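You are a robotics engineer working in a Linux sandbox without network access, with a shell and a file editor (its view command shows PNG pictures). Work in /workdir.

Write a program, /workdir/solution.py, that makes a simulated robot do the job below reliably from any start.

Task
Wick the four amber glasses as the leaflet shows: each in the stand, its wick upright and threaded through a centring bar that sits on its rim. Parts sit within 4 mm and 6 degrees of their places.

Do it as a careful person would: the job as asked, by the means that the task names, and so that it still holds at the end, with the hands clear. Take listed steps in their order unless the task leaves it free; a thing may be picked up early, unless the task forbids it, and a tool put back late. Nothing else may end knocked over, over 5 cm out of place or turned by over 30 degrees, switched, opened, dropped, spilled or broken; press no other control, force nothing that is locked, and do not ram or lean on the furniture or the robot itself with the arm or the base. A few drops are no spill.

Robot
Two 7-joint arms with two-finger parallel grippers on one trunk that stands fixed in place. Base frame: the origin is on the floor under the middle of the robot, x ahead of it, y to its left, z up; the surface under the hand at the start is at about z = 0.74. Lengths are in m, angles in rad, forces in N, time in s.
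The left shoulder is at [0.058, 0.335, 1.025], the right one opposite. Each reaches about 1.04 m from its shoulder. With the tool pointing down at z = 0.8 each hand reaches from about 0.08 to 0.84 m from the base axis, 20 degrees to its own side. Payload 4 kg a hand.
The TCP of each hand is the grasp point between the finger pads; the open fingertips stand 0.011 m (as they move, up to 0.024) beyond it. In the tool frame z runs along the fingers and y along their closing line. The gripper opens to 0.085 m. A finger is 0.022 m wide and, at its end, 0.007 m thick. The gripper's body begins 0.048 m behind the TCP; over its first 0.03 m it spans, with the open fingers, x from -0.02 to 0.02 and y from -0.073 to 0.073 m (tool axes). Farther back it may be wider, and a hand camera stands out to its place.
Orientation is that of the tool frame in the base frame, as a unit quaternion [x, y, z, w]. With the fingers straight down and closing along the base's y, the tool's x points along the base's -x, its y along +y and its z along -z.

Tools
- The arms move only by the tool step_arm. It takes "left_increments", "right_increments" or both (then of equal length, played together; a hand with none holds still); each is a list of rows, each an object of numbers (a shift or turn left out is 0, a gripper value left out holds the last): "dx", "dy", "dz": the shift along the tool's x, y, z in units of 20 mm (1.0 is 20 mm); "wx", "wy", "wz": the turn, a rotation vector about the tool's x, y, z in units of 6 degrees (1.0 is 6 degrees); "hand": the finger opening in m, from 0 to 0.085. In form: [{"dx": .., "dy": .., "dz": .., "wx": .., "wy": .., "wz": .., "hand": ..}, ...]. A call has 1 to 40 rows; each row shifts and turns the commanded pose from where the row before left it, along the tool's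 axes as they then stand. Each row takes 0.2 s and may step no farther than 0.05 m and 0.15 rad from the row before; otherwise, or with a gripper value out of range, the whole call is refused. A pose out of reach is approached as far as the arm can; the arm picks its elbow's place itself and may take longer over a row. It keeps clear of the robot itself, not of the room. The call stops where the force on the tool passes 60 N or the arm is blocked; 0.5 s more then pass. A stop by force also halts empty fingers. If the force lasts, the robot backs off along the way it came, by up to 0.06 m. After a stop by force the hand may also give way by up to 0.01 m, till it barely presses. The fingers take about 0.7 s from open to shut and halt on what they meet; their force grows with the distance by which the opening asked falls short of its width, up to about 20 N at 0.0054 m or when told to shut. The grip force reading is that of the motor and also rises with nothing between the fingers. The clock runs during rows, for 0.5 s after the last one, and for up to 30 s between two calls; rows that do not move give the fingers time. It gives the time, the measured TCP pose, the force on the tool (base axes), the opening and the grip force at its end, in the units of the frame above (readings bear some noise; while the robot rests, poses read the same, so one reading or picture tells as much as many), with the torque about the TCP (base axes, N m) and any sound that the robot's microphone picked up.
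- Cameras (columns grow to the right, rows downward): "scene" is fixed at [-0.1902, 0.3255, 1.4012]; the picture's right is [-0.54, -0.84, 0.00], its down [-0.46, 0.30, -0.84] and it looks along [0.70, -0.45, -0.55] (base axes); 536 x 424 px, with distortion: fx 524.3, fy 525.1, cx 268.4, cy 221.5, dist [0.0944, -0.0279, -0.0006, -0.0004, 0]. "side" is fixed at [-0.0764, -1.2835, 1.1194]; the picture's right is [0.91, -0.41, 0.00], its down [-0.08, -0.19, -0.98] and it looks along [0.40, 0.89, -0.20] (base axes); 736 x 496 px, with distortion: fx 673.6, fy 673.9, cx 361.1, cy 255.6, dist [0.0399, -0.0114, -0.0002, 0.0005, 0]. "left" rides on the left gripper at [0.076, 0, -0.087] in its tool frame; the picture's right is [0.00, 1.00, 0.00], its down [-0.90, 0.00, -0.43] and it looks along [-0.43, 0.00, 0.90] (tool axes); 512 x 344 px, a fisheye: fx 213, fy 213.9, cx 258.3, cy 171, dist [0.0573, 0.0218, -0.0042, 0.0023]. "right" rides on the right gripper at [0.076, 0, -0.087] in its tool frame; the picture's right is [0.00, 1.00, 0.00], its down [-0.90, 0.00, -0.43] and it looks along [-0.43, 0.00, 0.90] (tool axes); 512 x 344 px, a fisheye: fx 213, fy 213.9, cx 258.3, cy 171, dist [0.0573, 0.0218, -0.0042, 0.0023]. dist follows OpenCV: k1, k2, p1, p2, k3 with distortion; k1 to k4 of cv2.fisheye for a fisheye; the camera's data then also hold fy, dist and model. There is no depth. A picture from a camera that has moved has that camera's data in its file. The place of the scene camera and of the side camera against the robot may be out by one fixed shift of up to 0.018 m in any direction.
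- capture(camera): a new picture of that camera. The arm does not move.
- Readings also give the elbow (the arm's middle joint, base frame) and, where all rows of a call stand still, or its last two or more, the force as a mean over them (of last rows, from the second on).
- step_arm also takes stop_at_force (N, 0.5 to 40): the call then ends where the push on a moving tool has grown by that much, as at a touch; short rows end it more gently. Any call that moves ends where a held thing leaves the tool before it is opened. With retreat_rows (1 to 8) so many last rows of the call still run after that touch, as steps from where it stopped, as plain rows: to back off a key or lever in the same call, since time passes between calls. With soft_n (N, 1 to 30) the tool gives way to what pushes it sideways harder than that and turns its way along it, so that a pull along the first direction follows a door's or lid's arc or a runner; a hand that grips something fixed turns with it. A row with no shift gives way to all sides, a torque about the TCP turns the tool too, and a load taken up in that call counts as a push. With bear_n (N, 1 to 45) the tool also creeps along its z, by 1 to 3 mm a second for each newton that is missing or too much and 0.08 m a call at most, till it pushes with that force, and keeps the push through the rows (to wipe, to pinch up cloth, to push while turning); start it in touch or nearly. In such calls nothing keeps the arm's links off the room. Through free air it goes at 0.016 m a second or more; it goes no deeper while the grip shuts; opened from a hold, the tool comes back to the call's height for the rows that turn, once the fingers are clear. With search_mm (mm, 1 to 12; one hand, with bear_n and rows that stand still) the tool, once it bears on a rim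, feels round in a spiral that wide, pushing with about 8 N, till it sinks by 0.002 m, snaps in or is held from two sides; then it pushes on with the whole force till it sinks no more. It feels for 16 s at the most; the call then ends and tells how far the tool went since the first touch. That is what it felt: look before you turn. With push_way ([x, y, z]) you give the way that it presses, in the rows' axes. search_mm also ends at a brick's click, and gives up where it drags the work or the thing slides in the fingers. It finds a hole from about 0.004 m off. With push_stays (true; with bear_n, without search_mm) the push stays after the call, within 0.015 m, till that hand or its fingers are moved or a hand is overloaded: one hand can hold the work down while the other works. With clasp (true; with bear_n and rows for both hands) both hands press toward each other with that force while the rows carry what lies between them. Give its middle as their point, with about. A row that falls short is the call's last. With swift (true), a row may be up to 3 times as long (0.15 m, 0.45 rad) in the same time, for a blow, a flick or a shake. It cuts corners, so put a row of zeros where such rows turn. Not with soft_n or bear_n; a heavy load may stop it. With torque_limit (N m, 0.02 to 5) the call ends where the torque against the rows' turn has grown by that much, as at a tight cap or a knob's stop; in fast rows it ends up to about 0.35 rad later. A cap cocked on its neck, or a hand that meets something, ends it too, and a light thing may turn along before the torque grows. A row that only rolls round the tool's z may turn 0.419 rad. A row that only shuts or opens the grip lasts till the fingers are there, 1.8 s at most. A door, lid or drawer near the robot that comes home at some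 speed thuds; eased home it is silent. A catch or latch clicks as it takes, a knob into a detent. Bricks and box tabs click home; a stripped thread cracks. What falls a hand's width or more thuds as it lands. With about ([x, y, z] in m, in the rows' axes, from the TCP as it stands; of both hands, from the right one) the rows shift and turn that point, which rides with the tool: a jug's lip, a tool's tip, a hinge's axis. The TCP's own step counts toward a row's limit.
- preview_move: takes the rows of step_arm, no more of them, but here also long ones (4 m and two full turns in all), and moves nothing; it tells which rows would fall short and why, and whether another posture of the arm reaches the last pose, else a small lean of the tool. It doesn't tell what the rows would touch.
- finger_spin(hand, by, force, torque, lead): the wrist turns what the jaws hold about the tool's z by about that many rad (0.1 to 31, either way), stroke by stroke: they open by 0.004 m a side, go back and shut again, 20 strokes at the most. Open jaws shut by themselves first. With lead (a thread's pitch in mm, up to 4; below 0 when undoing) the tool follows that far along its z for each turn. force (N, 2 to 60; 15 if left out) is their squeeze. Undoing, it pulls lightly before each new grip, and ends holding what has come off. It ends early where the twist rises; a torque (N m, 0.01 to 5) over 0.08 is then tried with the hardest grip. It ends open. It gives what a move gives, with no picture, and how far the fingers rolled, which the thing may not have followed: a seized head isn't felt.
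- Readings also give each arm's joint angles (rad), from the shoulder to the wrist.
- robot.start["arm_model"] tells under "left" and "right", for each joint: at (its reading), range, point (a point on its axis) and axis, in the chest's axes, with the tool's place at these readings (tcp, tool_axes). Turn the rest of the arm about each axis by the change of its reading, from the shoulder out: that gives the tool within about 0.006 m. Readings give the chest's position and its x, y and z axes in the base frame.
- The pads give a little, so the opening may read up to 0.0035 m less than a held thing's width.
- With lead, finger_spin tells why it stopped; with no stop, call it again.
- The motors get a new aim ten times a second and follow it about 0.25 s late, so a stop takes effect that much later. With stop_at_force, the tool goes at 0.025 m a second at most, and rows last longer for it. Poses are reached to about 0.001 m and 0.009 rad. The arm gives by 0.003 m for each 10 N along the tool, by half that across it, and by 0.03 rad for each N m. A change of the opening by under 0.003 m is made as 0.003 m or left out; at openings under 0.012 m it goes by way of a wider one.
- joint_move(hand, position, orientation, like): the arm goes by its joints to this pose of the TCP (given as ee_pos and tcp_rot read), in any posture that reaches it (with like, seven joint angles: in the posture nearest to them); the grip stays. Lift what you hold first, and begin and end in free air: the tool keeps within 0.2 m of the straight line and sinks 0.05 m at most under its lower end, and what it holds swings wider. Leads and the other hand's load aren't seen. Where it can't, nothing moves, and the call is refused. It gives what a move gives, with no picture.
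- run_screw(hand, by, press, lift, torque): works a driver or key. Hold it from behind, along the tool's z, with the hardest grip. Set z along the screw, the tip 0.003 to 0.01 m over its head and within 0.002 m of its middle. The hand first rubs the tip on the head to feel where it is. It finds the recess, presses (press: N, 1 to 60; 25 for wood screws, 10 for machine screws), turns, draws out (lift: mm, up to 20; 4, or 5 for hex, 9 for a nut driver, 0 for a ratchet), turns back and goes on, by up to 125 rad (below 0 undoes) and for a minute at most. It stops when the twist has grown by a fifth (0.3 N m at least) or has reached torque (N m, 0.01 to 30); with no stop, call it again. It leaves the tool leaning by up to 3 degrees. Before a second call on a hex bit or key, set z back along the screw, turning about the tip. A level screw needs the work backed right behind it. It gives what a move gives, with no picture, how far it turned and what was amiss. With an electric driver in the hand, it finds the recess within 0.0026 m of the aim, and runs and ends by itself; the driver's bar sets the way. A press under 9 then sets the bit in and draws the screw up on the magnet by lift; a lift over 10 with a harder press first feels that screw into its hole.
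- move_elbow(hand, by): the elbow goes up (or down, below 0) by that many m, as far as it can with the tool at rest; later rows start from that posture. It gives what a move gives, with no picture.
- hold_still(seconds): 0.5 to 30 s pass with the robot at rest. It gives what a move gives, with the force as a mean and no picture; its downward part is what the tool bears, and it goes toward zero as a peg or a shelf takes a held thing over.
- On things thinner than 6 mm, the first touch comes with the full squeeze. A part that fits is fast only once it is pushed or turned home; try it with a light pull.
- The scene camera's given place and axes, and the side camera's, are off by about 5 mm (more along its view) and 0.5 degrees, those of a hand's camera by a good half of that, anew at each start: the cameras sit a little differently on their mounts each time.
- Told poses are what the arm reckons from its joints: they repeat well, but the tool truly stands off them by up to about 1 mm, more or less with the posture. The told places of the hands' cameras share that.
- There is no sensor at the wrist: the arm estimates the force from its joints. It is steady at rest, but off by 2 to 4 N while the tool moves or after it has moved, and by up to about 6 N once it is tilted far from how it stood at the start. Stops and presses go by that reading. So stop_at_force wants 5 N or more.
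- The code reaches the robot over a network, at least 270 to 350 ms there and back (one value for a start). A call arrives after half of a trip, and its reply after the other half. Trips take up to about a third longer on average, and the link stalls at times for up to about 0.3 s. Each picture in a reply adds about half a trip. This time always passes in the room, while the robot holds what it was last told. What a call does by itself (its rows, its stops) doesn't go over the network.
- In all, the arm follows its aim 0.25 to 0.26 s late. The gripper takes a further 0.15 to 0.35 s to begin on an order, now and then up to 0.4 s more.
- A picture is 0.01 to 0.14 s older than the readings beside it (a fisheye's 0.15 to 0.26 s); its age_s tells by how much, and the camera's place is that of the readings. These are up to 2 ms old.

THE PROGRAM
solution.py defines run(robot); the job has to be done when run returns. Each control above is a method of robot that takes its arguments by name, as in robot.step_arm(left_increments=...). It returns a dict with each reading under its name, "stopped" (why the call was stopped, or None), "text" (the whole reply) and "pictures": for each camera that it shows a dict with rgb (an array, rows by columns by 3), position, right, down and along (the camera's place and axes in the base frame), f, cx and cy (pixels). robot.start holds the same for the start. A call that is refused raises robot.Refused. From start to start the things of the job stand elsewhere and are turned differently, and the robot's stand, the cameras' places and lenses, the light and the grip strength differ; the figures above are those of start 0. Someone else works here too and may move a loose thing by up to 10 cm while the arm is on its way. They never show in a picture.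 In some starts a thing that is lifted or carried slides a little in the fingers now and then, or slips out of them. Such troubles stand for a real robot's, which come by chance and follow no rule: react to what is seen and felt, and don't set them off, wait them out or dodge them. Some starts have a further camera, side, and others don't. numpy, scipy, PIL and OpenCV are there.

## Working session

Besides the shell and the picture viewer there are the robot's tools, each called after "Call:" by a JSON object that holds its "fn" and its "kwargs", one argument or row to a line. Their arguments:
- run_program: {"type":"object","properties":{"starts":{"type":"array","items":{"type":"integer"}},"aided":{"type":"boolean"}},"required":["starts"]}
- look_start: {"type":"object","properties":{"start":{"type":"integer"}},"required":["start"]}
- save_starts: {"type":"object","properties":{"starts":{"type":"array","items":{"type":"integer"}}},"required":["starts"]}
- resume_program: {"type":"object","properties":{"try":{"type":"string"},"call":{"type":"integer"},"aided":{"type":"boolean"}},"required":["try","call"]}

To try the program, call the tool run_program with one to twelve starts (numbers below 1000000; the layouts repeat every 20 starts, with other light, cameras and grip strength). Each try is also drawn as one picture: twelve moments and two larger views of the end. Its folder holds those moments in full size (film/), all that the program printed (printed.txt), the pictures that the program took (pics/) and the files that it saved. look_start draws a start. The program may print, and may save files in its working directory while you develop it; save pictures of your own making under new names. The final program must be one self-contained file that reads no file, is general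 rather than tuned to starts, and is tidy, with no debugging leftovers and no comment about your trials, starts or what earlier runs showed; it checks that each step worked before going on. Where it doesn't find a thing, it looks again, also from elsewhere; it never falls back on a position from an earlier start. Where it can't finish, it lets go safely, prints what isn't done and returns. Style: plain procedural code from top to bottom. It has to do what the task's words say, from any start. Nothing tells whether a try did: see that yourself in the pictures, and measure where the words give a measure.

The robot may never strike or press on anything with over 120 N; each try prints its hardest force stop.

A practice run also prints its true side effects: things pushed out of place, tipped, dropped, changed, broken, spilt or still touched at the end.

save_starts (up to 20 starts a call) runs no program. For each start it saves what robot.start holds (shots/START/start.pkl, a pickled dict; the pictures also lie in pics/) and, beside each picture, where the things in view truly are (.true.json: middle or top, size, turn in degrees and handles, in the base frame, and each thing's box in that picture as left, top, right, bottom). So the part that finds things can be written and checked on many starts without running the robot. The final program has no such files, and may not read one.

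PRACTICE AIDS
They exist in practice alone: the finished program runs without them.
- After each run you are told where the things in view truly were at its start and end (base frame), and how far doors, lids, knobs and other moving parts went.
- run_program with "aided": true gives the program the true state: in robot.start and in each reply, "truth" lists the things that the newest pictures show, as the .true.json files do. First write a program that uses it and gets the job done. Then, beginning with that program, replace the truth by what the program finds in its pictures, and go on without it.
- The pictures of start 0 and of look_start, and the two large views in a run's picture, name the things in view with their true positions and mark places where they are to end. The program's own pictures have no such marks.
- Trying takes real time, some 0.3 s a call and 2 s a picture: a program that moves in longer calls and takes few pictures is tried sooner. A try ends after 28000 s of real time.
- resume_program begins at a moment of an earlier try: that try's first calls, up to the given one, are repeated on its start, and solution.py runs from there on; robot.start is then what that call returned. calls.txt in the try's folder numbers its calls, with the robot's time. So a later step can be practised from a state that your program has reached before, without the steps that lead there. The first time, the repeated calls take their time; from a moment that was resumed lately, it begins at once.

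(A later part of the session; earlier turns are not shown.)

```bash
cd /workdir && cat dev/p2_motion.py | sed -n 1,420p
```

```text
# What is known: world["things"] lists each thing's kind, pose, pocket and whether it sits in its place

def new_thing(kind, pose, pocket=None, sits=False):
    return {"kind": kind, "pose": pose, "pocket": pocket, "sits": sits}


def things_of(world, *kinds):
    return [thing for thing in world["things"] if thing["kind"] in kinds]


def phantoms(world, kind):
    """Sightings that a close look did not bear out."""
    return [thing for thing in world["phantoms"] if thing["kind"] == kind]


def forget(world, things):
    world["things"] = [known for known in world["things"] if all(known is not thing for thing in things)]


def seat(world, kind, pocket):
    """Where a part belongs; a bar lies across the stand."""
    return things_of(world, "stand")[0]["pose"] @ frame((POCKETS[pocket], 0, SEAT[kind])) @ spin(z=90)


def aim(world, kind, pocket):
    """Where to set a part: a glass has a little play in its pocket, so its wick and bar meet it halfway."""
    place = seat(world, kind, pocket)
    for glass in things_of(world, "glass"):
        if kind != "glass" and glass["pocket"] == pocket:
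            place[:2, 3] = (place[:2, 3] + glass["pose"][:2, 3]) / 2
    return place


def in_stand(world):
    return [thing for thing in world["things"] if thing["pocket"] is not None]


def loose(world, *kinds):
    return [thing for thing in things_of(world, *kinds) if thing["pocket"] is None]


def missing(world):
    """The kinds of part and pockets that are not done, in the leaflet's order."""
    placed = [(thing["kind"], thing["pocket"]) for thing in world["things"] if thing["sits"]]
    return [(kind, pocket) for kind in PARTS for pocket in range(4) if (kind, pocket) not in placed]


def obstacles(world, near, but=None):
    """Points on the things that stand on the board near some places."""
    skins = [skin_of(thing) for thing in things_of(world, "stand", *PARTS) if thing is not but]
    points = np.vstack(skins + [np.zeros((0, 3))])
    inside = (points > near.min(0) - 0.3) & (points < near.max(0) + 0.3)
    return points[inside.all(1)]


# The hand's shape and the arm's reach

def hand(world):
    readings = world["readings"]
    return frame(readings["right_ee_pos"], Rotation.from_quat(readings["right_tcp_rot"]).as_matrix())


def fingertip(opening):
    """How far the fingertips stand beyond the TCP."""
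    return np.interp(opening, (0, 0.04, 0.064, OPEN), (0.024, 0.0226, 0.018, 0.011))


def hand_boxes(narrow, wide):
    """Low and high corners of boxes that hold the hand's one half at any opening between two."""
    tip, back, inner, outer = fingertip(narrow), fingertip(wide), narrow / 2, wide / 2
    return np.array([[(-0.011, inner, back - 0.02), (0.011, outer + 0.008, tip)],
                     [(-0.011, inner, back - 0.038), (0.011, outer + 0.013, tip - 0.02)],
                     [(-0.016, inner, back - 0.06), (0.016, outer + 0.031, tip - 0.038)],
                     [(-0.025, -0.075, -0.08), (0.025, 0.075, -0.046)],
                     [(-0.05, -0.065, -0.37), (0.05, 0.065, -0.078)],
                     [(0.03, -0.03, -0.13), (0.1, 0.03, -0.07)]])


def hand_corners(tools, boxes):
    corners = [(x, side * y, z) for box in boxes for x, y, z in product(*box.T) for side in (1, -1)]
    return np.array(corners) @ tools[:, :3, :3].transpose(0, 2, 1) + tools[:, None, :3, 3]


def clearances(world, tools, boxes, but=None):
    """For each tool pose, the hand's distance from the floor and from the things."""
    corners = hand_corners(tools, boxes)
    local = (obstacles(world, tools[:, :3, 3], but) - tools[:, None, :3, 3]) @ tools[:, :3, :3]
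    local[..., 1] = np.abs(local[..., 1])
    rooms = [np.maximum(low - local, local - high).max(2).min(1, initial=1) for low, high in boxes]
    return height_over(world["things"], corners).min(1), np.min(rooms, axis=0)


def posture(tools):
    """Tool poses as the arm has to take them: lean (a rotation vector), turn about the vertical,
    the last joint's roll from the middle of its range, and the wrist's place from the shoulder."""
    rotation = Rotation.from_matrix((tools @ DOWN)[..., :3, :3])
    wrist = tools[..., :3, 3] - 0.31 * tools[..., :3, 2] - SHOULDER
    middle = np.arctan2(wrist[..., 1], wrist[..., 0]) - 2.6
    quat = rotation.as_quat()
    roll = (2 * np.arctan2(quat[..., 2], quat[..., 3]) - middle + np.pi) % (2 * np.pi) - np.pi
    lean = rotation * Rotation.from_rotvec(np.multiply.outer(middle + roll, (0, 0, -1)))
    return lean.as_rotvec(), middle + roll, roll, wrist


def strain(world, tools, boxes):
    """How awkward tool poses are: for the arm, and for being near the leaflet behind the board."""
    lean, yaw, roll, wrist = posture(tools)
    lean, span = norm(lean, axis=1), norm(wrist, axis=1)
    twist = np.abs(roll) + 0.5 * lean
    cost = (lean ** 2 + 0.5 * ramp(span, 0.63, 0.71) + 0.5 * ramp(span, 0.32, 0.26) + 0.5 * ramp(twist, 2.2, 2.75)
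            + 0.04 * np.abs(yaw - posture(hand(world))[1]))
    for board in things_of(world, "board"):
        corners = hand_corners(tools, boxes)
        back = carry(board["pose"], footprint("board", 0))[:, 0].max()
        cost += 3 * ramp((corners[..., 0] - 0.3 * (corners[..., 2] - TABLE)).max(1), back + 0.02, back + 0.12)
    return np.where((span > 0.26) & (span < 0.71) & (twist < 2.75) & (lean < 1.2) & (wrist[:, 0] > 0.11), cost, np.inf)


# Moving

def path(start, goal, step):
    """Poses on the way from one to another; it bends round the shoulder where the arm cannot fold so tightly."""
    leans, yaws, _, _ = posture(np.array([start, goal]))
    shift, lean, yaw = goal[:3, 3] - start[:3, 3], leans[1] - leans[0], yaws[1] - yaws[0]
    count = int(max((norm(shift) + 0.2 * norm(lean)) / step, (abs(yaw) + norm(lean)) / 0.14)) + 1
    poses = np.array([frame(start[:3, 3] + share * shift,
                            turn(leans[0] + share * lean) @ turn((0, 0, yaws[0] + share * yaw))) @ DOWN
                      for share in np.arange(count + 1) / count])
    wrist = posture(poses)[3]
    fold = np.sqrt(np.maximum(0.255 ** 2 - wrist[:, 2] ** 2, 0)) / norm(wrist[:, :2], axis=1)
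    poses[1:, :2, 3] += (wrist[:, :2] * np.maximum(fold - 1, 0)[:, None])[1:]
    return poses


def play(robot, world, rows, **stops):
    """Play rows on the right arm. Gives True after a touch that was asked for; any other stop is trouble."""
    for first in range(0, len(rows), 40):
        world["readings"] = robot.step_arm(right_increments=rows[first:first + 40], **stops)
        note("play", world, len(rows), stops)  #DBG
        stopped = world["readings"]["stopped"]
        if stopped and "left the tool" in stopped:
            world["held"] = None
        if stopped and "as was asked" not in stopped:
            raise RuntimeError(stopped)
        if stopped:
            return True
    return False


def rows_to(world, goal, step):
    """The rows of step_arm that take the hand to a pose."""
    poses, rows = path(hand(world), goal, step), []
    for stride in inv(poses[:-1]) @ poses[1:]:
        units = np.r_[stride[:3, 3] / 0.02, Rotation.from_matrix(stride[:3, :3]).as_rotvec(degrees=True) / 6]
        rows.append(dict(zip(("dx", "dy", "dz", "wx", "wy", "wz"), units.tolist())))
    return rows


def move(robot, world, goal, opening=None, touch=None):
    """Move the tool to a pose; with touch, slowly and only until it meets that force. Gives whether it did."""
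    rows = rows_to(world, goal, 0.004 if touch else 0.028)
    if opening is not None:
        rows[0]["hand"] = opening
    note("goal", goal)  #DBG
    touched = play(robot, world, rows, stop_at_force=touch) if touch else play(robot, world, rows + [{"dx": 0.0}] * 2)
    off = inv(goal) @ hand(world)
    if not touched and (norm(off[:3, 3]) > 0.006 or Rotation.from_matrix(off[:3, :3]).magnitude() > 0.06):
        raise RuntimeError("the arm fell short of its goal")
    return touched


def rise(robot, world, height):
    """Lift the hand to a height, or as near to it as the arm can."""
    if hand(world)[2, 3] < height:
        play(robot, world, rows_to(world, raised(hand(world), height - hand(world)[2, 3]), 0.028))


def set_fingers(robot, world, opening):
    play(robot, world, [{"dx": 0.0, "hand": float(opening)}] * 3)


def swing(robot, side, places, lean, like):
    """Bring an arm by its joints to the first of these places that it can get to. Gives the readings, or None."""
    orientation = Rotation.from_matrix((spin(y=lean, z=180) @ DOWN)[:3, :3]).as_quat().tolist()
    for place in places:
        try:
            return robot.joint_move(hand=side, position=place, orientation=orientation, like=like)
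        except robot.Refused:
            continue
    print(f"The {side} arm could not change its posture.")
    return None


def go_home(robot, world):
    """Bring the arm into its usual posture, high over the table."""
    rise(robot, world, 1.03)
    homes = [[0.45, -0.42, 1.07], [0.42, -0.2, 1.07], [0.36, -0.55, 1.07]]
    world["readings"] = swing(robot, "right", homes, 0, [-0.2, 0.3, 0, 1.5, 0, 1.35, 0.2]) or world["readings"]


def wrist_is_flipped(world):
    return abs(world["readings"]["right_joint angles"][4]) > 2


def is_clear(world, tools, boxes):
    """Whether the hand, and what it holds, pass the things at these poses with room to spare."""
    if np.min(clearances(world, tools, boxes)) < 0.012:
        return False
    if world["held"] is None:
        return True
    kind, points = world["held"]["kind"], obstacles(world, tools[:, :3, 3])
    for pose in raised(tools @ world["held"]["pose"], -0.012):
        skin = carry(pose, surface(kind))
        if min(height_over(world["things"], skin).min(), gap(kind, pose, points).min(initial=1)) < 0.01:
            return False
    return True


def hover(robot, world, goal, opening=None):
    """Rise as far as it takes to pass over the things, and go to a goal or straight above it."""
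    start, width = hand(world), world["readings"]["right_width"]
    boxes = hand_boxes(*sorted((width, opening or width)))
    for height in np.arange(min(start[2, 3], goal[2, 3]), 1.06, 0.008):
        up, over = (raised(pose, max(height - pose[2, 3], 0)) for pose in (start, goal))
        if is_clear(world, path(up, over, 0.015), boxes):
            break
    if up[2, 3] > start[2, 3]:
        move(robot, world, up)
    move(robot, world, over, opening)


# Looking

def limbs(world):
    """Corner points of the left finger, of the right one and of the gripper's body."""
    width = world["readings"]["right_width"]
    corners = hand_corners(hand(world)[None], hand_boxes(width, width)[:4])[0]
    return corners[:48:2], corners[1:48:2], corners[48:]


def snap(robot, world):
    return dict(robot.capture(camera="right")["pictures"]["right"], limbs=limbs(world))


def look_at(robot, world, place, yaws, distance=0.08):
    """A picture of a place from above, with the open hand turned about as one of the yaws says."""
    if wrist_is_flipped(world):
        go_home(robot, world)
    away = np.degrees(np.arctan2(*(place - SHOULDER)[1::-1]))
    tools, costs = [], []
    for yaw in yaws:
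        for off in (0, -20, 20, -45, 45):
            for lean in (0, -15, 15, -30, 30, -45):
                for back in (0, 0.025, 0.05, 0.08):
                    tools.append(frame(place) @ spin(y=lean, z=away) @ spin(z=yaw + off - away) @ DOWN
                                 @ frame((0, 0, -distance - back)))
                    costs.append(abs(off) / 40 + 8 * back)
    tools, boxes = np.array(tools), hand_boxes(OPEN, OPEN)
    costs += strain(world, tools, boxes) + 100 * (np.min(clearances(world, tools, boxes), axis=0) < 0.015)
    if costs.min() > 100:
        raise RuntimeError("a place is out of the hand's sight")
    hover(robot, world, tools[np.argmin(costs)], OPEN)
    return snap(robot, world)


def two_views(robot, world, place, yaw):
    """Views of a place with the hand along a yaw, or against it, and then across it."""
    return [make_view(look_at(robot, world, place, (way, way + 180)), world["mount"]) for way in (yaw, yaw + 90)]


def move_stand(world, pose):
    """Note a new pose of the stand, and take what is in it along."""
    for stand in things_of(world, "stand"):
        for thing in in_stand(world) + [stand]:
            thing["pose"] = pose @ inv(stand["pose"]) @ thing["pose"]


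def calibrate(robot, world):
    """Find where the stand is and how the camera truly sits on the hand, from five views of the stand."""
    guess = things_of(world, "stand")[0]["pose"]
    views = []
    for yaw, lean in ((180, 0), (-90, 0), (-90, 25), (-30, 0), (-30, -25)):
        hover(robot, world, frame((*guess[:2, 3], 0.88)) @ spin(y=lean, z=yaw) @ DOWN)
        views.append(without(make_view(snap(robot, world), np.eye(4)), in_stand(world)))
    slack = [0.01, 0.01, 0.0005, 0, 0, 0.05] + [0.004] * 3 + [0.007] * 3
    pose, match, mount = fit("stand", views, guess, slack, (8, 6, 5, 4, 3, 2, 2, 1.5, 1.5))
    note("calibrate", match, pose, mount)  #DBG
    if match < 0.3:
        raise RuntimeError("the stand is not where it was seen")
    move_stand(world, pose)
    world["mount"], world["calibrated"] = mount, True


def check_stand(world, views, limit):
    """Make sure that the stand has not been moved by more than a limit."""
    guess = things_of(world, "stand")[0]["pose"]
    views = [without(view, in_stand(world)) for view in views]
    pose, match, _ = fit("stand", views, guess, (0.002, 0.002, 0, 0, 0, 0.01))
    note("stand", match, pose)  #DBG
    off = inv(guess) @ pose
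    if match < 0.25 or norm(off[:3, 3]) > limit or abs(heading(off)) > 500 * limit:
        world["calibrated"] = False
        raise RuntimeError("the stand is not where it was seen")


def sits_right(world, kind, pocket, pose, limit):
    """Whether a part is upright and within a limit of its place, both in the stand and in its glass."""
    place, middle = seat(world, kind, pocket), aim(world, kind, pocket)
    aside = max(norm((pose - axis)[:2, 3]) for axis in (place, 2 * middle - place))
    turned = abs((heading(inv(place) @ pose) + 90) % 180 - 90) if kind == "bar" else 0
    return aside < limit and abs(pose[2, 3] - place[2, 3]) < 0.003 and tilt(pose) < 4.5 and turned < 4.5


def look_into(robot, world, pocket, latest):
    """Look into a pocket from two sides, and note what is there and whether it sits right;
    most strictly for the kind of part that was put there last."""
    yaw = heading(things_of(world, "stand")[0]["pose"])
    yaw += 90 * round((np.degrees(posture(hand(world))[1]) - yaw) / 90)
    middle = seat(world, "bar", pocket)[:3, 3]
    ground = things_of(world, "stand")
    both = views = two_views(robot, world, middle, yaw)
    forget(world, [thing for thing in things_of(world, *PARTS) if norm((thing["pose"][:3, 3] - middle)[:2]) < 0.03])
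    for kind, leeway in (("glass", 0.025), ("bar", 0.025), ("wick", 0.014)):
        place, half = aim(world, kind, pocket), SIZE[kind][2] / 2
        pose, match = settle(kind, views, place, ground)
        if match < LEAST_MATCH:
            poses = rests(kind, place[2, 3] - half, (0, 12, 20, 28, 36))
            for rough, _ in find(kind, views, middle, 0.8 * leeway, poses, 1, ground + phantoms(world, kind)):
                pose, match = settle(kind, views, rough, ground)
        note("inspect", world, kind, pocket, match, pose, place)  #DBG
        if match > LEAST_MATCH and all(norm((carry(pose, (0, 0, z)) - middle)[:2]) < reach
                                       for z, reach in ((-half, leeway), (0, 0.023))):
            sits = sits_right(world, kind, pocket, pose, 0.0026 if kind == latest else 0.0033)
            world["things"].append(new_thing(kind, pose, pocket, sits))
            if kind == "bar":
                views = [without(view, world["things"][-1:]) for view in views]
        elif kind == "glass":
            break
    check_stand(world, both, 0.002)
    return both


def inspect(robot, world, pocket, latest=None):
    """Look into a pocket, and once more from other sides before anything in it counts as wrong. Gives the views."""
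    known = sum(thing["pocket"] == pocket for thing in world["things"]) + (latest is not None)
    views = look_into(robot, world, pocket, latest)
    inside = [thing["sits"] for thing in world["things"] if thing["pocket"] == pocket]
    return views if all(inside) and len(inside) >= known else look_into(robot, world, pocket, latest)


def find_loose(world, kind, wide, close):
    """Find the parts of a kind that are in no pocket: on the board or, if need be, on the stand or the table."""
    board, stand = (things_of(world, name)[0]["pose"][:3, 3] for name in ("board", "stand"))
    on_board = TABLE + SIZE["board"][2]
    on_stand = on_board + SIZE["stand"][2]
    zones = [(wide, board, (0.15, 0.39) if kind == "wick" else (0.185, 0.52), [(on_board, (0, 96))]),
             (close or wide, stand, (0.09, 0.2), [(on_stand, (0, 96, 104)), (on_stand + 0.043, (90,)),
                                                 (on_board, (0, 68, 78, 96, 106, 116)), (TABLE, (110, 120))]),
             (wide, board, (0.185, 0.5), [(TABLE, (0, 96))])]
    others, lacking, found = world["things"] + phantoms(world, kind), 4 - len(things_of(world, kind)), []
    for views, middle, half, floors in zones:
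        if sum(merit > SURE for _, merit in found) >= lacking:
            break
        if kind == "wick":
            screens = things_of(world, *PARTS) + (things_of(world, "stand") if middle is board else [])
            views = [without(view, screens) for view in views]
        poses = [pose for floor, leans in floors for pose in rests(kind, floor, leans)]
        found = likeliest(kind, found + find(kind, views, middle, half, poses, lacking, others), lacking, others)
    world["things"] += [new_thing(kind, pose) for pose, _ in found]


def survey(robot, world, attempt):
    """Find the board, the stand and all parts anew, from other places at each attempt."""
    pictures = []
    for number, y in enumerate(np.linspace(-0.52, 0.2, 6) + 0.03 * (attempt % 3 - 1)):
        place = np.array([0.38 + 0.12 * ((number + attempt) % 2), y, TABLE])
        pictures.append(look_at(robot, world, place, [(180, 180, -90)[attempt % 3]], 0.24))
    views = [without(make_view(picture, world["mount"]), in_stand(world)) for picture in pictures]
    on_board = TABLE + SIZE["board"][2]
    found = [pose for kind, floor in (("board", TABLE), ("stand", on_board))
             for pose, _ in find(kind, views, (0.47, -0.15), (0.22, 0.3), rests(kind, floor), 1)]
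    if len(found) < 2:
        raise RuntimeError("the stand on its board is not in sight")
    board, stand = found
    if world["calibrated"] and apart(stand, things_of(world, "stand")[0]["pose"]) < 0.006:
        stand = things_of(world, "stand")[0]["pose"]
    else:
        world["calibrated"] = False
    move_stand(world, stand)
    world["things"] = [new_thing("board", board), new_thing("stand", stand)] + in_stand(world)
    if not world["calibrated"]:
        calibrate(robot, world)
    views = [make_view(picture, world["mount"]) for picture in pictures]
    world["things"][0]["pose"] = fit("board", views, board, (0.005, 0.005, 0, 0, 0, 0.02))[0]
    close = [view for pocket in range(4 if attempt > 0 else 0) for view in inspect(robot, world, pocket)]
    for kind in ("glass", "bar", "wick"):
        find_loose(world, kind, views, close)
    note("survey", world)  #DBG


# Choosing a grip

def grips(kind):
    """Ways to grip a part: the tool's pose in its frame, its width between the fingers, and a cost."""
    styles = {  # height gripped, turn or shift of the tool, depth of the fingertips, width, leans, cost
        "glass": [(0.005, spin(), 0.012, 0.051, (0, 15, 30, 45, 65), 0),
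                  (0, spin(), 0.008, 0.05, (90, 115, 135, 155, 180), 1)],
        "wick": [(0.027, spin(), 0.012, 0.003, (0, 15, 30), 0), (0.035, spin(), 0.004, 0.003, (0, 15, 30), 0.5)]
        + [(z, spin(), 0.004, 0.003, (45, 65, 90, 115), 0.5 + 15 * abs(z)) for z in (-0.02, 0, 0.018, 0.035)],
        "bar": [(0.0025, spin(), 0.004, 0.016, (0, 12, 25), 0), (0.0045, spin(), 0.004, 0.016, (0, 12, 25), 0.3),
                (0.0025, spin(z=90), 0.004, 0.064, range(0, 181, 5), 1), (0.0025, spin(), 0.004, 0.016, (160, 180), 1)]
        + [(0.0025, spin(x=roll), 0.004, 0.009, (0, 20), 1) for roll in (90, -90)]
        + [(0.0025, frame((x, 0, 0)), 0.004, 0.016, (0, 25, 45, 60, 120, 135, 155, 180), 4) for x in (0.022, 0.03)],
    }[kind]
    return [(raised(way, height) @ spin(y=lean) @ DOWN @ frame((0, 0, depth - fingertip(width))),
             width, cost + min(abs(lean) / 50, 0.5))
            for height, way, depth, width, leans, cost in styles for lean in {*leans, *(-lean for lean in leans)}]
```

```bash
cd /workdir && sed -n 420,706p dev/p2_motion.py
```

```text
def alike(kind, poses):
    """All poses that look the same as these."""
    return np.array([pose @ spin(z=way) for pose in poses for way in range(0, 360, 180 if kind == "bar" else 15)])


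def easiest(world, tools, width, spare, margin, but=None):
    """The easiest of some tool poses that keep a margin from the things, lifted just clear of the floor, and its cost.

    The hand's boxes are a little too large, so a margin just below zero is a tight fit.
    """
    boxes = hand_boxes(width, width + spare)
    costs = strain(world, tools, boxes)
    if np.isinf(costs).all():
        return tools[0], np.inf
    tools, costs = tools[np.isfinite(costs)], costs[np.isfinite(costs)]
    lift = np.maximum(0.0005 - clearances(world, tools, boxes, but)[0], 0)
    tools[:, 2, 3] += lift
    room = clearances(world, tools, boxes, but)[1]
    costs += 150 * lift + ramp(room, 0.008, -0.002) + 15 * ramp(room, 0.001, -0.001)
    costs[(lift > 0.0075) | (room < margin)] = np.inf
    return tools[np.argmin(costs)], costs.min()


def goals(world, thing, pocket):
    """Lists of poses to bring a part to, the best first: its place in a pocket, or else a free spot of the board.

    There it is upright, or on its side with its top to the right, where the hand has room to lean, or on its side
    in any way, or upside down; the next grip then takes it a step further.
    """
    kind = thing["kind"]
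    if pocket is not None:
        yield alike(kind, [aim(world, kind, pocket)]), pocket
    board = things_of(world, "board")[0]["pose"]
    top = board[2, 3] + SIZE["board"][2] / 2
    spots = grid(board[:2, 3] - (0.1, 0.34), board[:2, 3] + (0.11, 0.3), 0.02, top + 0.01).reshape(-1, 3)
    room = np.min([gap(other["kind"], other["pose"], spots) for other in things_of(world, "stand", *PARTS)
                   if other is not thing], axis=0)
    merit = 3 * np.minimum(room, 0.07) - 0.3 * np.abs(norm((spots - SHOULDER)[:, :2], axis=1) - 0.42)
    spots = spots[np.argsort(-merit)[:9:4]] - (0, 0, 0.01)
    side = {"glass": [87], "wick": [96], "bar": [90, 105]}[kind]
    lies = [([0], 20 if kind == "bar" else 360), (side, 360), (side, 20 if kind == "bar" else 45), ([180], 360)]
    for rolls, step in lies[:3 if kind == "wick" else 4]:
        poses = [spin(x=roll, z=way) for roll in rolls for way in range(0, 360, step)]
        yield alike(kind, [raised(frame(spot) @ pose, -carry(pose, surface(kind))[:, 2].min())
                           for pose in poses for spot in spots]), None


def plan(world, thing, pocket):
    """The easiest grip for the best goal that a part can be brought to: its cost, tool pose and width."""
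    kind, picks, best = thing["kind"], [], (np.inf, None, None)
    for grip, width, price in grips(kind):
        tool, cost = easiest(world, alike(kind, [thing["pose"]]) @ grip, width, 0.014, -0.003, thing)
        picks.append((price + cost, tool, width, grip))
    for rank, (poses, _) in enumerate(goals(world, thing, pocket)):
        for cost, tool, width, grip in sorted(picks, key=lambda pick: pick[0]):
            if 10 * rank + cost < best[0]:
                cost += 10 * rank + easiest(world, poses @ grip, width, SPARE[kind], 0.001, thing)[1]
                best = min(best, (cost, tool, width), key=lambda entry: entry[0])
        if best[0] < 10 * rank + 10:
            break
    return best


# Handling

def pick_up(robot, world, thing, pocket):
    """Look at a part from two sides and grip it in a way that suits its goal. Gives False if there is no such way."""
    kind, place = thing["kind"], thing["pose"][:3, 3]
    tool = plan(world, thing, pocket)[1]
    views = two_views(robot, world, place, np.degrees(posture(hand(world) if tool is None else tool)[1]) - 90)
    screens = [other for other in in_stand(world) if other["pocket"] != thing["pocket"]]
    views = [without(view, screens) for view in views]
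    pose, match = settle(kind, views, thing["pose"], world["things"])
    hidden = in_sight(views[-1], kind, pose) < 0.5
    last_match = match if hidden else fit(kind, views[-1:], pose, [0.001] * 3, (2, 1.5))[1]
    note("close", kind, match, last_match, pose)  #DBG
    if max(match, (match + last_match) / 2) < LEAST_MATCH or last_match < 0.8 * LEAST_MATCH:
        world["phantoms"].append(thing)
        raise RuntimeError(f"a {kind} is not where it was seen")
    thing["pose"] = pose = levelled(pose)
    _, tool, width = plan(world, thing, pocket)
    note("plan", _, tool, width)  #DBG
    if tool is None:
        return False
    hover(robot, world, tool, width + 0.014)
    for _ in range(2):
        if not move(robot, world, tool, touch=8):
            break
    if hand(world)[2, 3] > tool[2, 3] + 0.003:
        raise RuntimeError(f"the fingers met something on the way to a {kind}")
    set_fingers(robot, world, max(width - 0.007, 0))
    if not max(width - 0.004, 0.0015) < world["readings"]["right_width"] < width + 0.004:
        raise RuntimeError(f"the fingers did not close on the {kind}")
    poses = inv(hand(world)) @ alike(kind, [pose])
    world["held"] = new_thing(kind, poses[np.argmax(poses[:, 1, 1])])
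    forget(world, [thing])
    for wick in things_of(world, "wick"):
        if kind == "bar" and wick["sits"] and wick["pocket"] == thing["pocket"]:  # freed, it stands up straight
            foot = frame((0, 0, -SIZE["wick"][2] / 2))
            wick["pose"] = frame((wick["pose"] @ foot)[:3, 3]) @ inv(foot)
    return True


def see_held(world, view):
    """Measure how the held part sits between the fingers, where it may have slid."""
    held, tool = world["held"], hand(world)
    closing = np.abs(held["pose"][1, :3])
    slack = np.r_[0.0006 + 0.004 * np.abs(held["pose"][2, :3]), 0.01 + 0.06 * closing]
    slides = [(0, z) for z in (0, 0.007, 0.014, 0.021)]
    slides += [(x, 0.002) for x in (-0.012, -0.007, -0.0035, 0.0035, 0.007, 0.012)]
    fits = []
    for x, z in slides:
        pose, match, _ = fit(held["kind"], [view], tool @ frame((x, 0, z)) @ held["pose"], slack)
        fits.append((match * (1 - 0.15 * np.count_nonzero((x, z)) - 4 * np.hypot(x, z)), match, pose))
    _, match, pose = max(fits, key=lambda entry: entry[0])
    note("held", held, tool, fits, match, pose)  #DBG
    if match < (0.28 if held["kind"] == "glass" else 0.1):
        raise RuntimeError(f"the {held['kind']} is not seen between the fingers")
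    held["pose"] = inv(tool) @ pose


def placing(world, pocket):
    """The tool pose that sets the held part down at the best of its goals, and the pocket if it is that."""
    held, width = world["held"], world["readings"]["right_width"]
    for poses, into in goals(world, held, pocket):
        tool, cost = easiest(world, poses @ inv(held["pose"]), width, SPARE[held["kind"]], -0.0015)
        if cost < np.inf:
            return tool, into
    raise RuntimeError(f"there is no way to set the {held['kind']} down")


def release(robot, world):
    """Open the fingers just enough to free the held part."""
    held = world["held"]
    world["things"].append(new_thing(held["kind"], hand(world) @ held["pose"]))
    world["held"] = None
    set_fingers(robot, world, min(world["readings"]["right_width"] + SPARE[held["kind"]], OPEN))


def set_down(robot, world, pocket):
    """Bring the held part to a pocket, or else to a free spot, and let go of it once it rests there."""
    kind = world["held"]["kind"]
    tool, pocket = placing(world, pocket)
    for _ in range(3):
        hover(robot, world, tool)
        if pocket is None:
            break
        view = make_view(snap(robot, world), world["mount"])
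        if tilt(hand(world) @ DOWN) < 25:  # a leaning hand sees too little of the stand
            check_stand(world, [view], 0.006)
        see_held(world, view)
        tool, pocket = placing(world, pocket)
        if norm((tool - hand(world))[:2, 3]) < 0.005:
            break
    entry = raised(tool, hand(world)[2, 3] - tool[2, 3])
    for wick in things_of(world, "wick"):
        if kind == "bar" and pocket is not None and wick["pocket"] == pocket:
            tip = carry(wick["pose"], (0, 0, SIZE["wick"][2] / 2))
            entry = frame(tip + (0, 0, 0.008) - aim(world, "bar", pocket)[:3, 3]) @ tool
    move(robot, world, entry)
    for depth in (0.003, 0.003, 0.006, 0.009):  # the force reading drifts, so a touch too high up is tried again
        if move(robot, world, raised(tool, -depth), touch=6) and hand(world)[2, 3] < tool[2, 3] + 0.004:
            break
    note("down", world, tool)  #DBG
    if pocket is not None and hand(world)[2, 3] > tool[2, 3] + 0.007:
        raise RuntimeError(f"the {kind} did not go down to its place")
    release(robot, world)
    return pocket


def in_the_way(world, kind, pocket):
    """What has to come off a pocket before a part can go there, the topmost last."""
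    stacked = [thing for above in PARTS[PARTS.index(kind):] for thing in things_of(world, above)
               if thing["pocket"] == pocket]
    place = seat(world, "glass", pocket)
    return stacked + [thing for thing in loose(world, *PARTS) if gap("glass", place, skin_of(thing)).min() < 0.003]


def next_job(world):
    """The first kind of part that is missing, a pocket for it, and the thing to move for that.

    Pockets with something in the way come first, then the farthest, so that parts are carried over empty ones.
    """
    kind = missing(world)[0][0]
    places = {pocket: seat(world, kind, pocket) for lacking, pocket in missing(world) if lacking == kind}
    parts = loose(world, kind)
    pocket = max(places, key=lambda pocket: (len(in_the_way(world, kind, pocket)),
                                             sum(apart(part["pose"], places[pocket]) for part in parts)))
    if in_the_way(world, kind, pocket):
        return kind, pocket, in_the_way(world, kind, pocket)[-1]
    if not parts:
        world["phantoms"] = []
        raise RuntimeError(f"a {kind} is not in sight")
    costs = [plan(world, part, pocket)[0] + 5 * apart(part["pose"], places[pocket]) for part in parts]
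    return kind, pocket, parts[np.argmin(costs)]


def sweep(robot, world, thing):
    """Push a part away from the stand with the shut fingers, or else along it, where the way is free for both."""
    stand, pose = things_of(world, "stand")[0]["pose"], thing["pose"]
    along, away = (stand[:3, :2] * np.sign(carry(inv(stand), pose[:3, 3])[:2])).T
    skin, others = skin_of(thing), obstacles(world, pose[None, :3, 3], thing)
    spots = np.array(sorted(skin[::2], key=lambda spot: norm((spot - pose[:3, 3])[:2])))
    spots[:, 2] = skin[:, 2].min()
    for way in (away, (away + along) / 2 ** 0.5, along, (away - along) / 2 ** 0.5, -along):
        shifts = np.array([frame(length * way) for length in np.linspace(0, 0.04, 9)])
        overlaps = [-gap(thing["kind"], shift @ pose, others).min(initial=0) for shift in shifts]
        for spot in spots if max(overlaps) < overlaps[0] + 0.003 else ():
            tools = np.array([frame(spot - 0.018 * way) @ spin(y=lean, z=yaw) @ DOWN @ frame((0, 0, -fingertip(0)))
                              for lean in (0, 15, -15) for yaw in range(0, 360, 30)])
            tool, cost = easiest(world, tools, 0, 0, 0.002)
            if cost < np.inf and clearances(world, shifts @ tool, hand_boxes(0, 0), thing)[1].min() > 0.001:
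                hover(robot, world, tool, 0.0)
                move(robot, world, tool, touch=6)
                move(robot, world, shifts[-1] @ hand(world), touch=10)
                return


def make_room(robot, world, thing):
    """Clear the way to a part that cannot be gripped: move a loose neighbour aside, or else push the part out."""
    near = [other for other in loose(world, *PARTS) if other is not thing and apart(other["pose"], thing["pose"]) < 0.1]
    for other in sorted(near, key=lambda other: apart(other["pose"], thing["pose"])):
        if pick_up(robot, world, other, None):
            set_down(robot, world, None)
            return
    sweep(robot, world, thing)
    raise RuntimeError(f"a {thing['kind']} lay out of the fingers' reach")


def fill(robot, world):
    """Fill the places in the leaflet's order, looking after each part whether it sits right."""
    jobs = []
    while missing(world):
        kind, pocket, thing = next_job(world)
        jobs.append((kind, pocket))
        if jobs.count((kind, pocket)) > 6:
            raise RuntimeError(f"a {kind} does not sit right")
        goal = pocket if thing["kind"] == kind else None
        note("fill", kind, pocket, thing)  #DBG
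        if not pick_up(robot, world, thing, goal):
            make_room(robot, world, thing)
        elif set_down(robot, world, goal) is not None or thing["pocket"] is not None:
            inspect(robot, world, pocket, kind)


def let_go(robot, world):
    """After trouble: put down what is held, and take the hand clear."""
    if world["held"] is not None:
        try:
            rise(robot, world, 0.95)
            if wrist_is_flipped(world):
                go_home(robot, world)
            set_down(robot, world, None)
        except (RuntimeError, robot.Refused):
            if world["held"] is not None:
                move(robot, world, raised(hand(world), TABLE - hand(world)[2, 3]), touch=6)
                release(robot, world)
    set_fingers(robot, world, min(world["readings"]["right_width"] + 0.011, OPEN))
    rise(robot, world, 0.97)


def run(robot):
    world = {"readings": robot.start, "mount": np.eye(4), "calibrated": False,
             "things": [], "phantoms": [], "held": None}
    swing(robot, "left", [[0.52, 0.33, 1.4], [0.48, 0.3, 1.33]], 55, [0, 0, 0, 1.1, 0, 1.1, 0])
    for attempt in range(16):
        try:
            if attempt == 0:
                go_home(robot, world)
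            else:
                let_go(robot, world)
            survey(robot, world, attempt)
            fill(robot, world)
            for pocket in range(4):
                inspect(robot, world, pocket)
            if not missing(world):
                break
        except (RuntimeError, robot.Refused) as trouble:
            print("Looking again:", trouble)
            note("trouble", trouble)  #DBG
    try:
        let_go(robot, world)
    except (RuntimeError, robot.Refused) as trouble:
        print("The hand may not be clear:", trouble)
    print("Not done:", ", ".join(f"{kind} in pocket {pocket + 1}" for kind, pocket in missing(world)) or "nothing")
```

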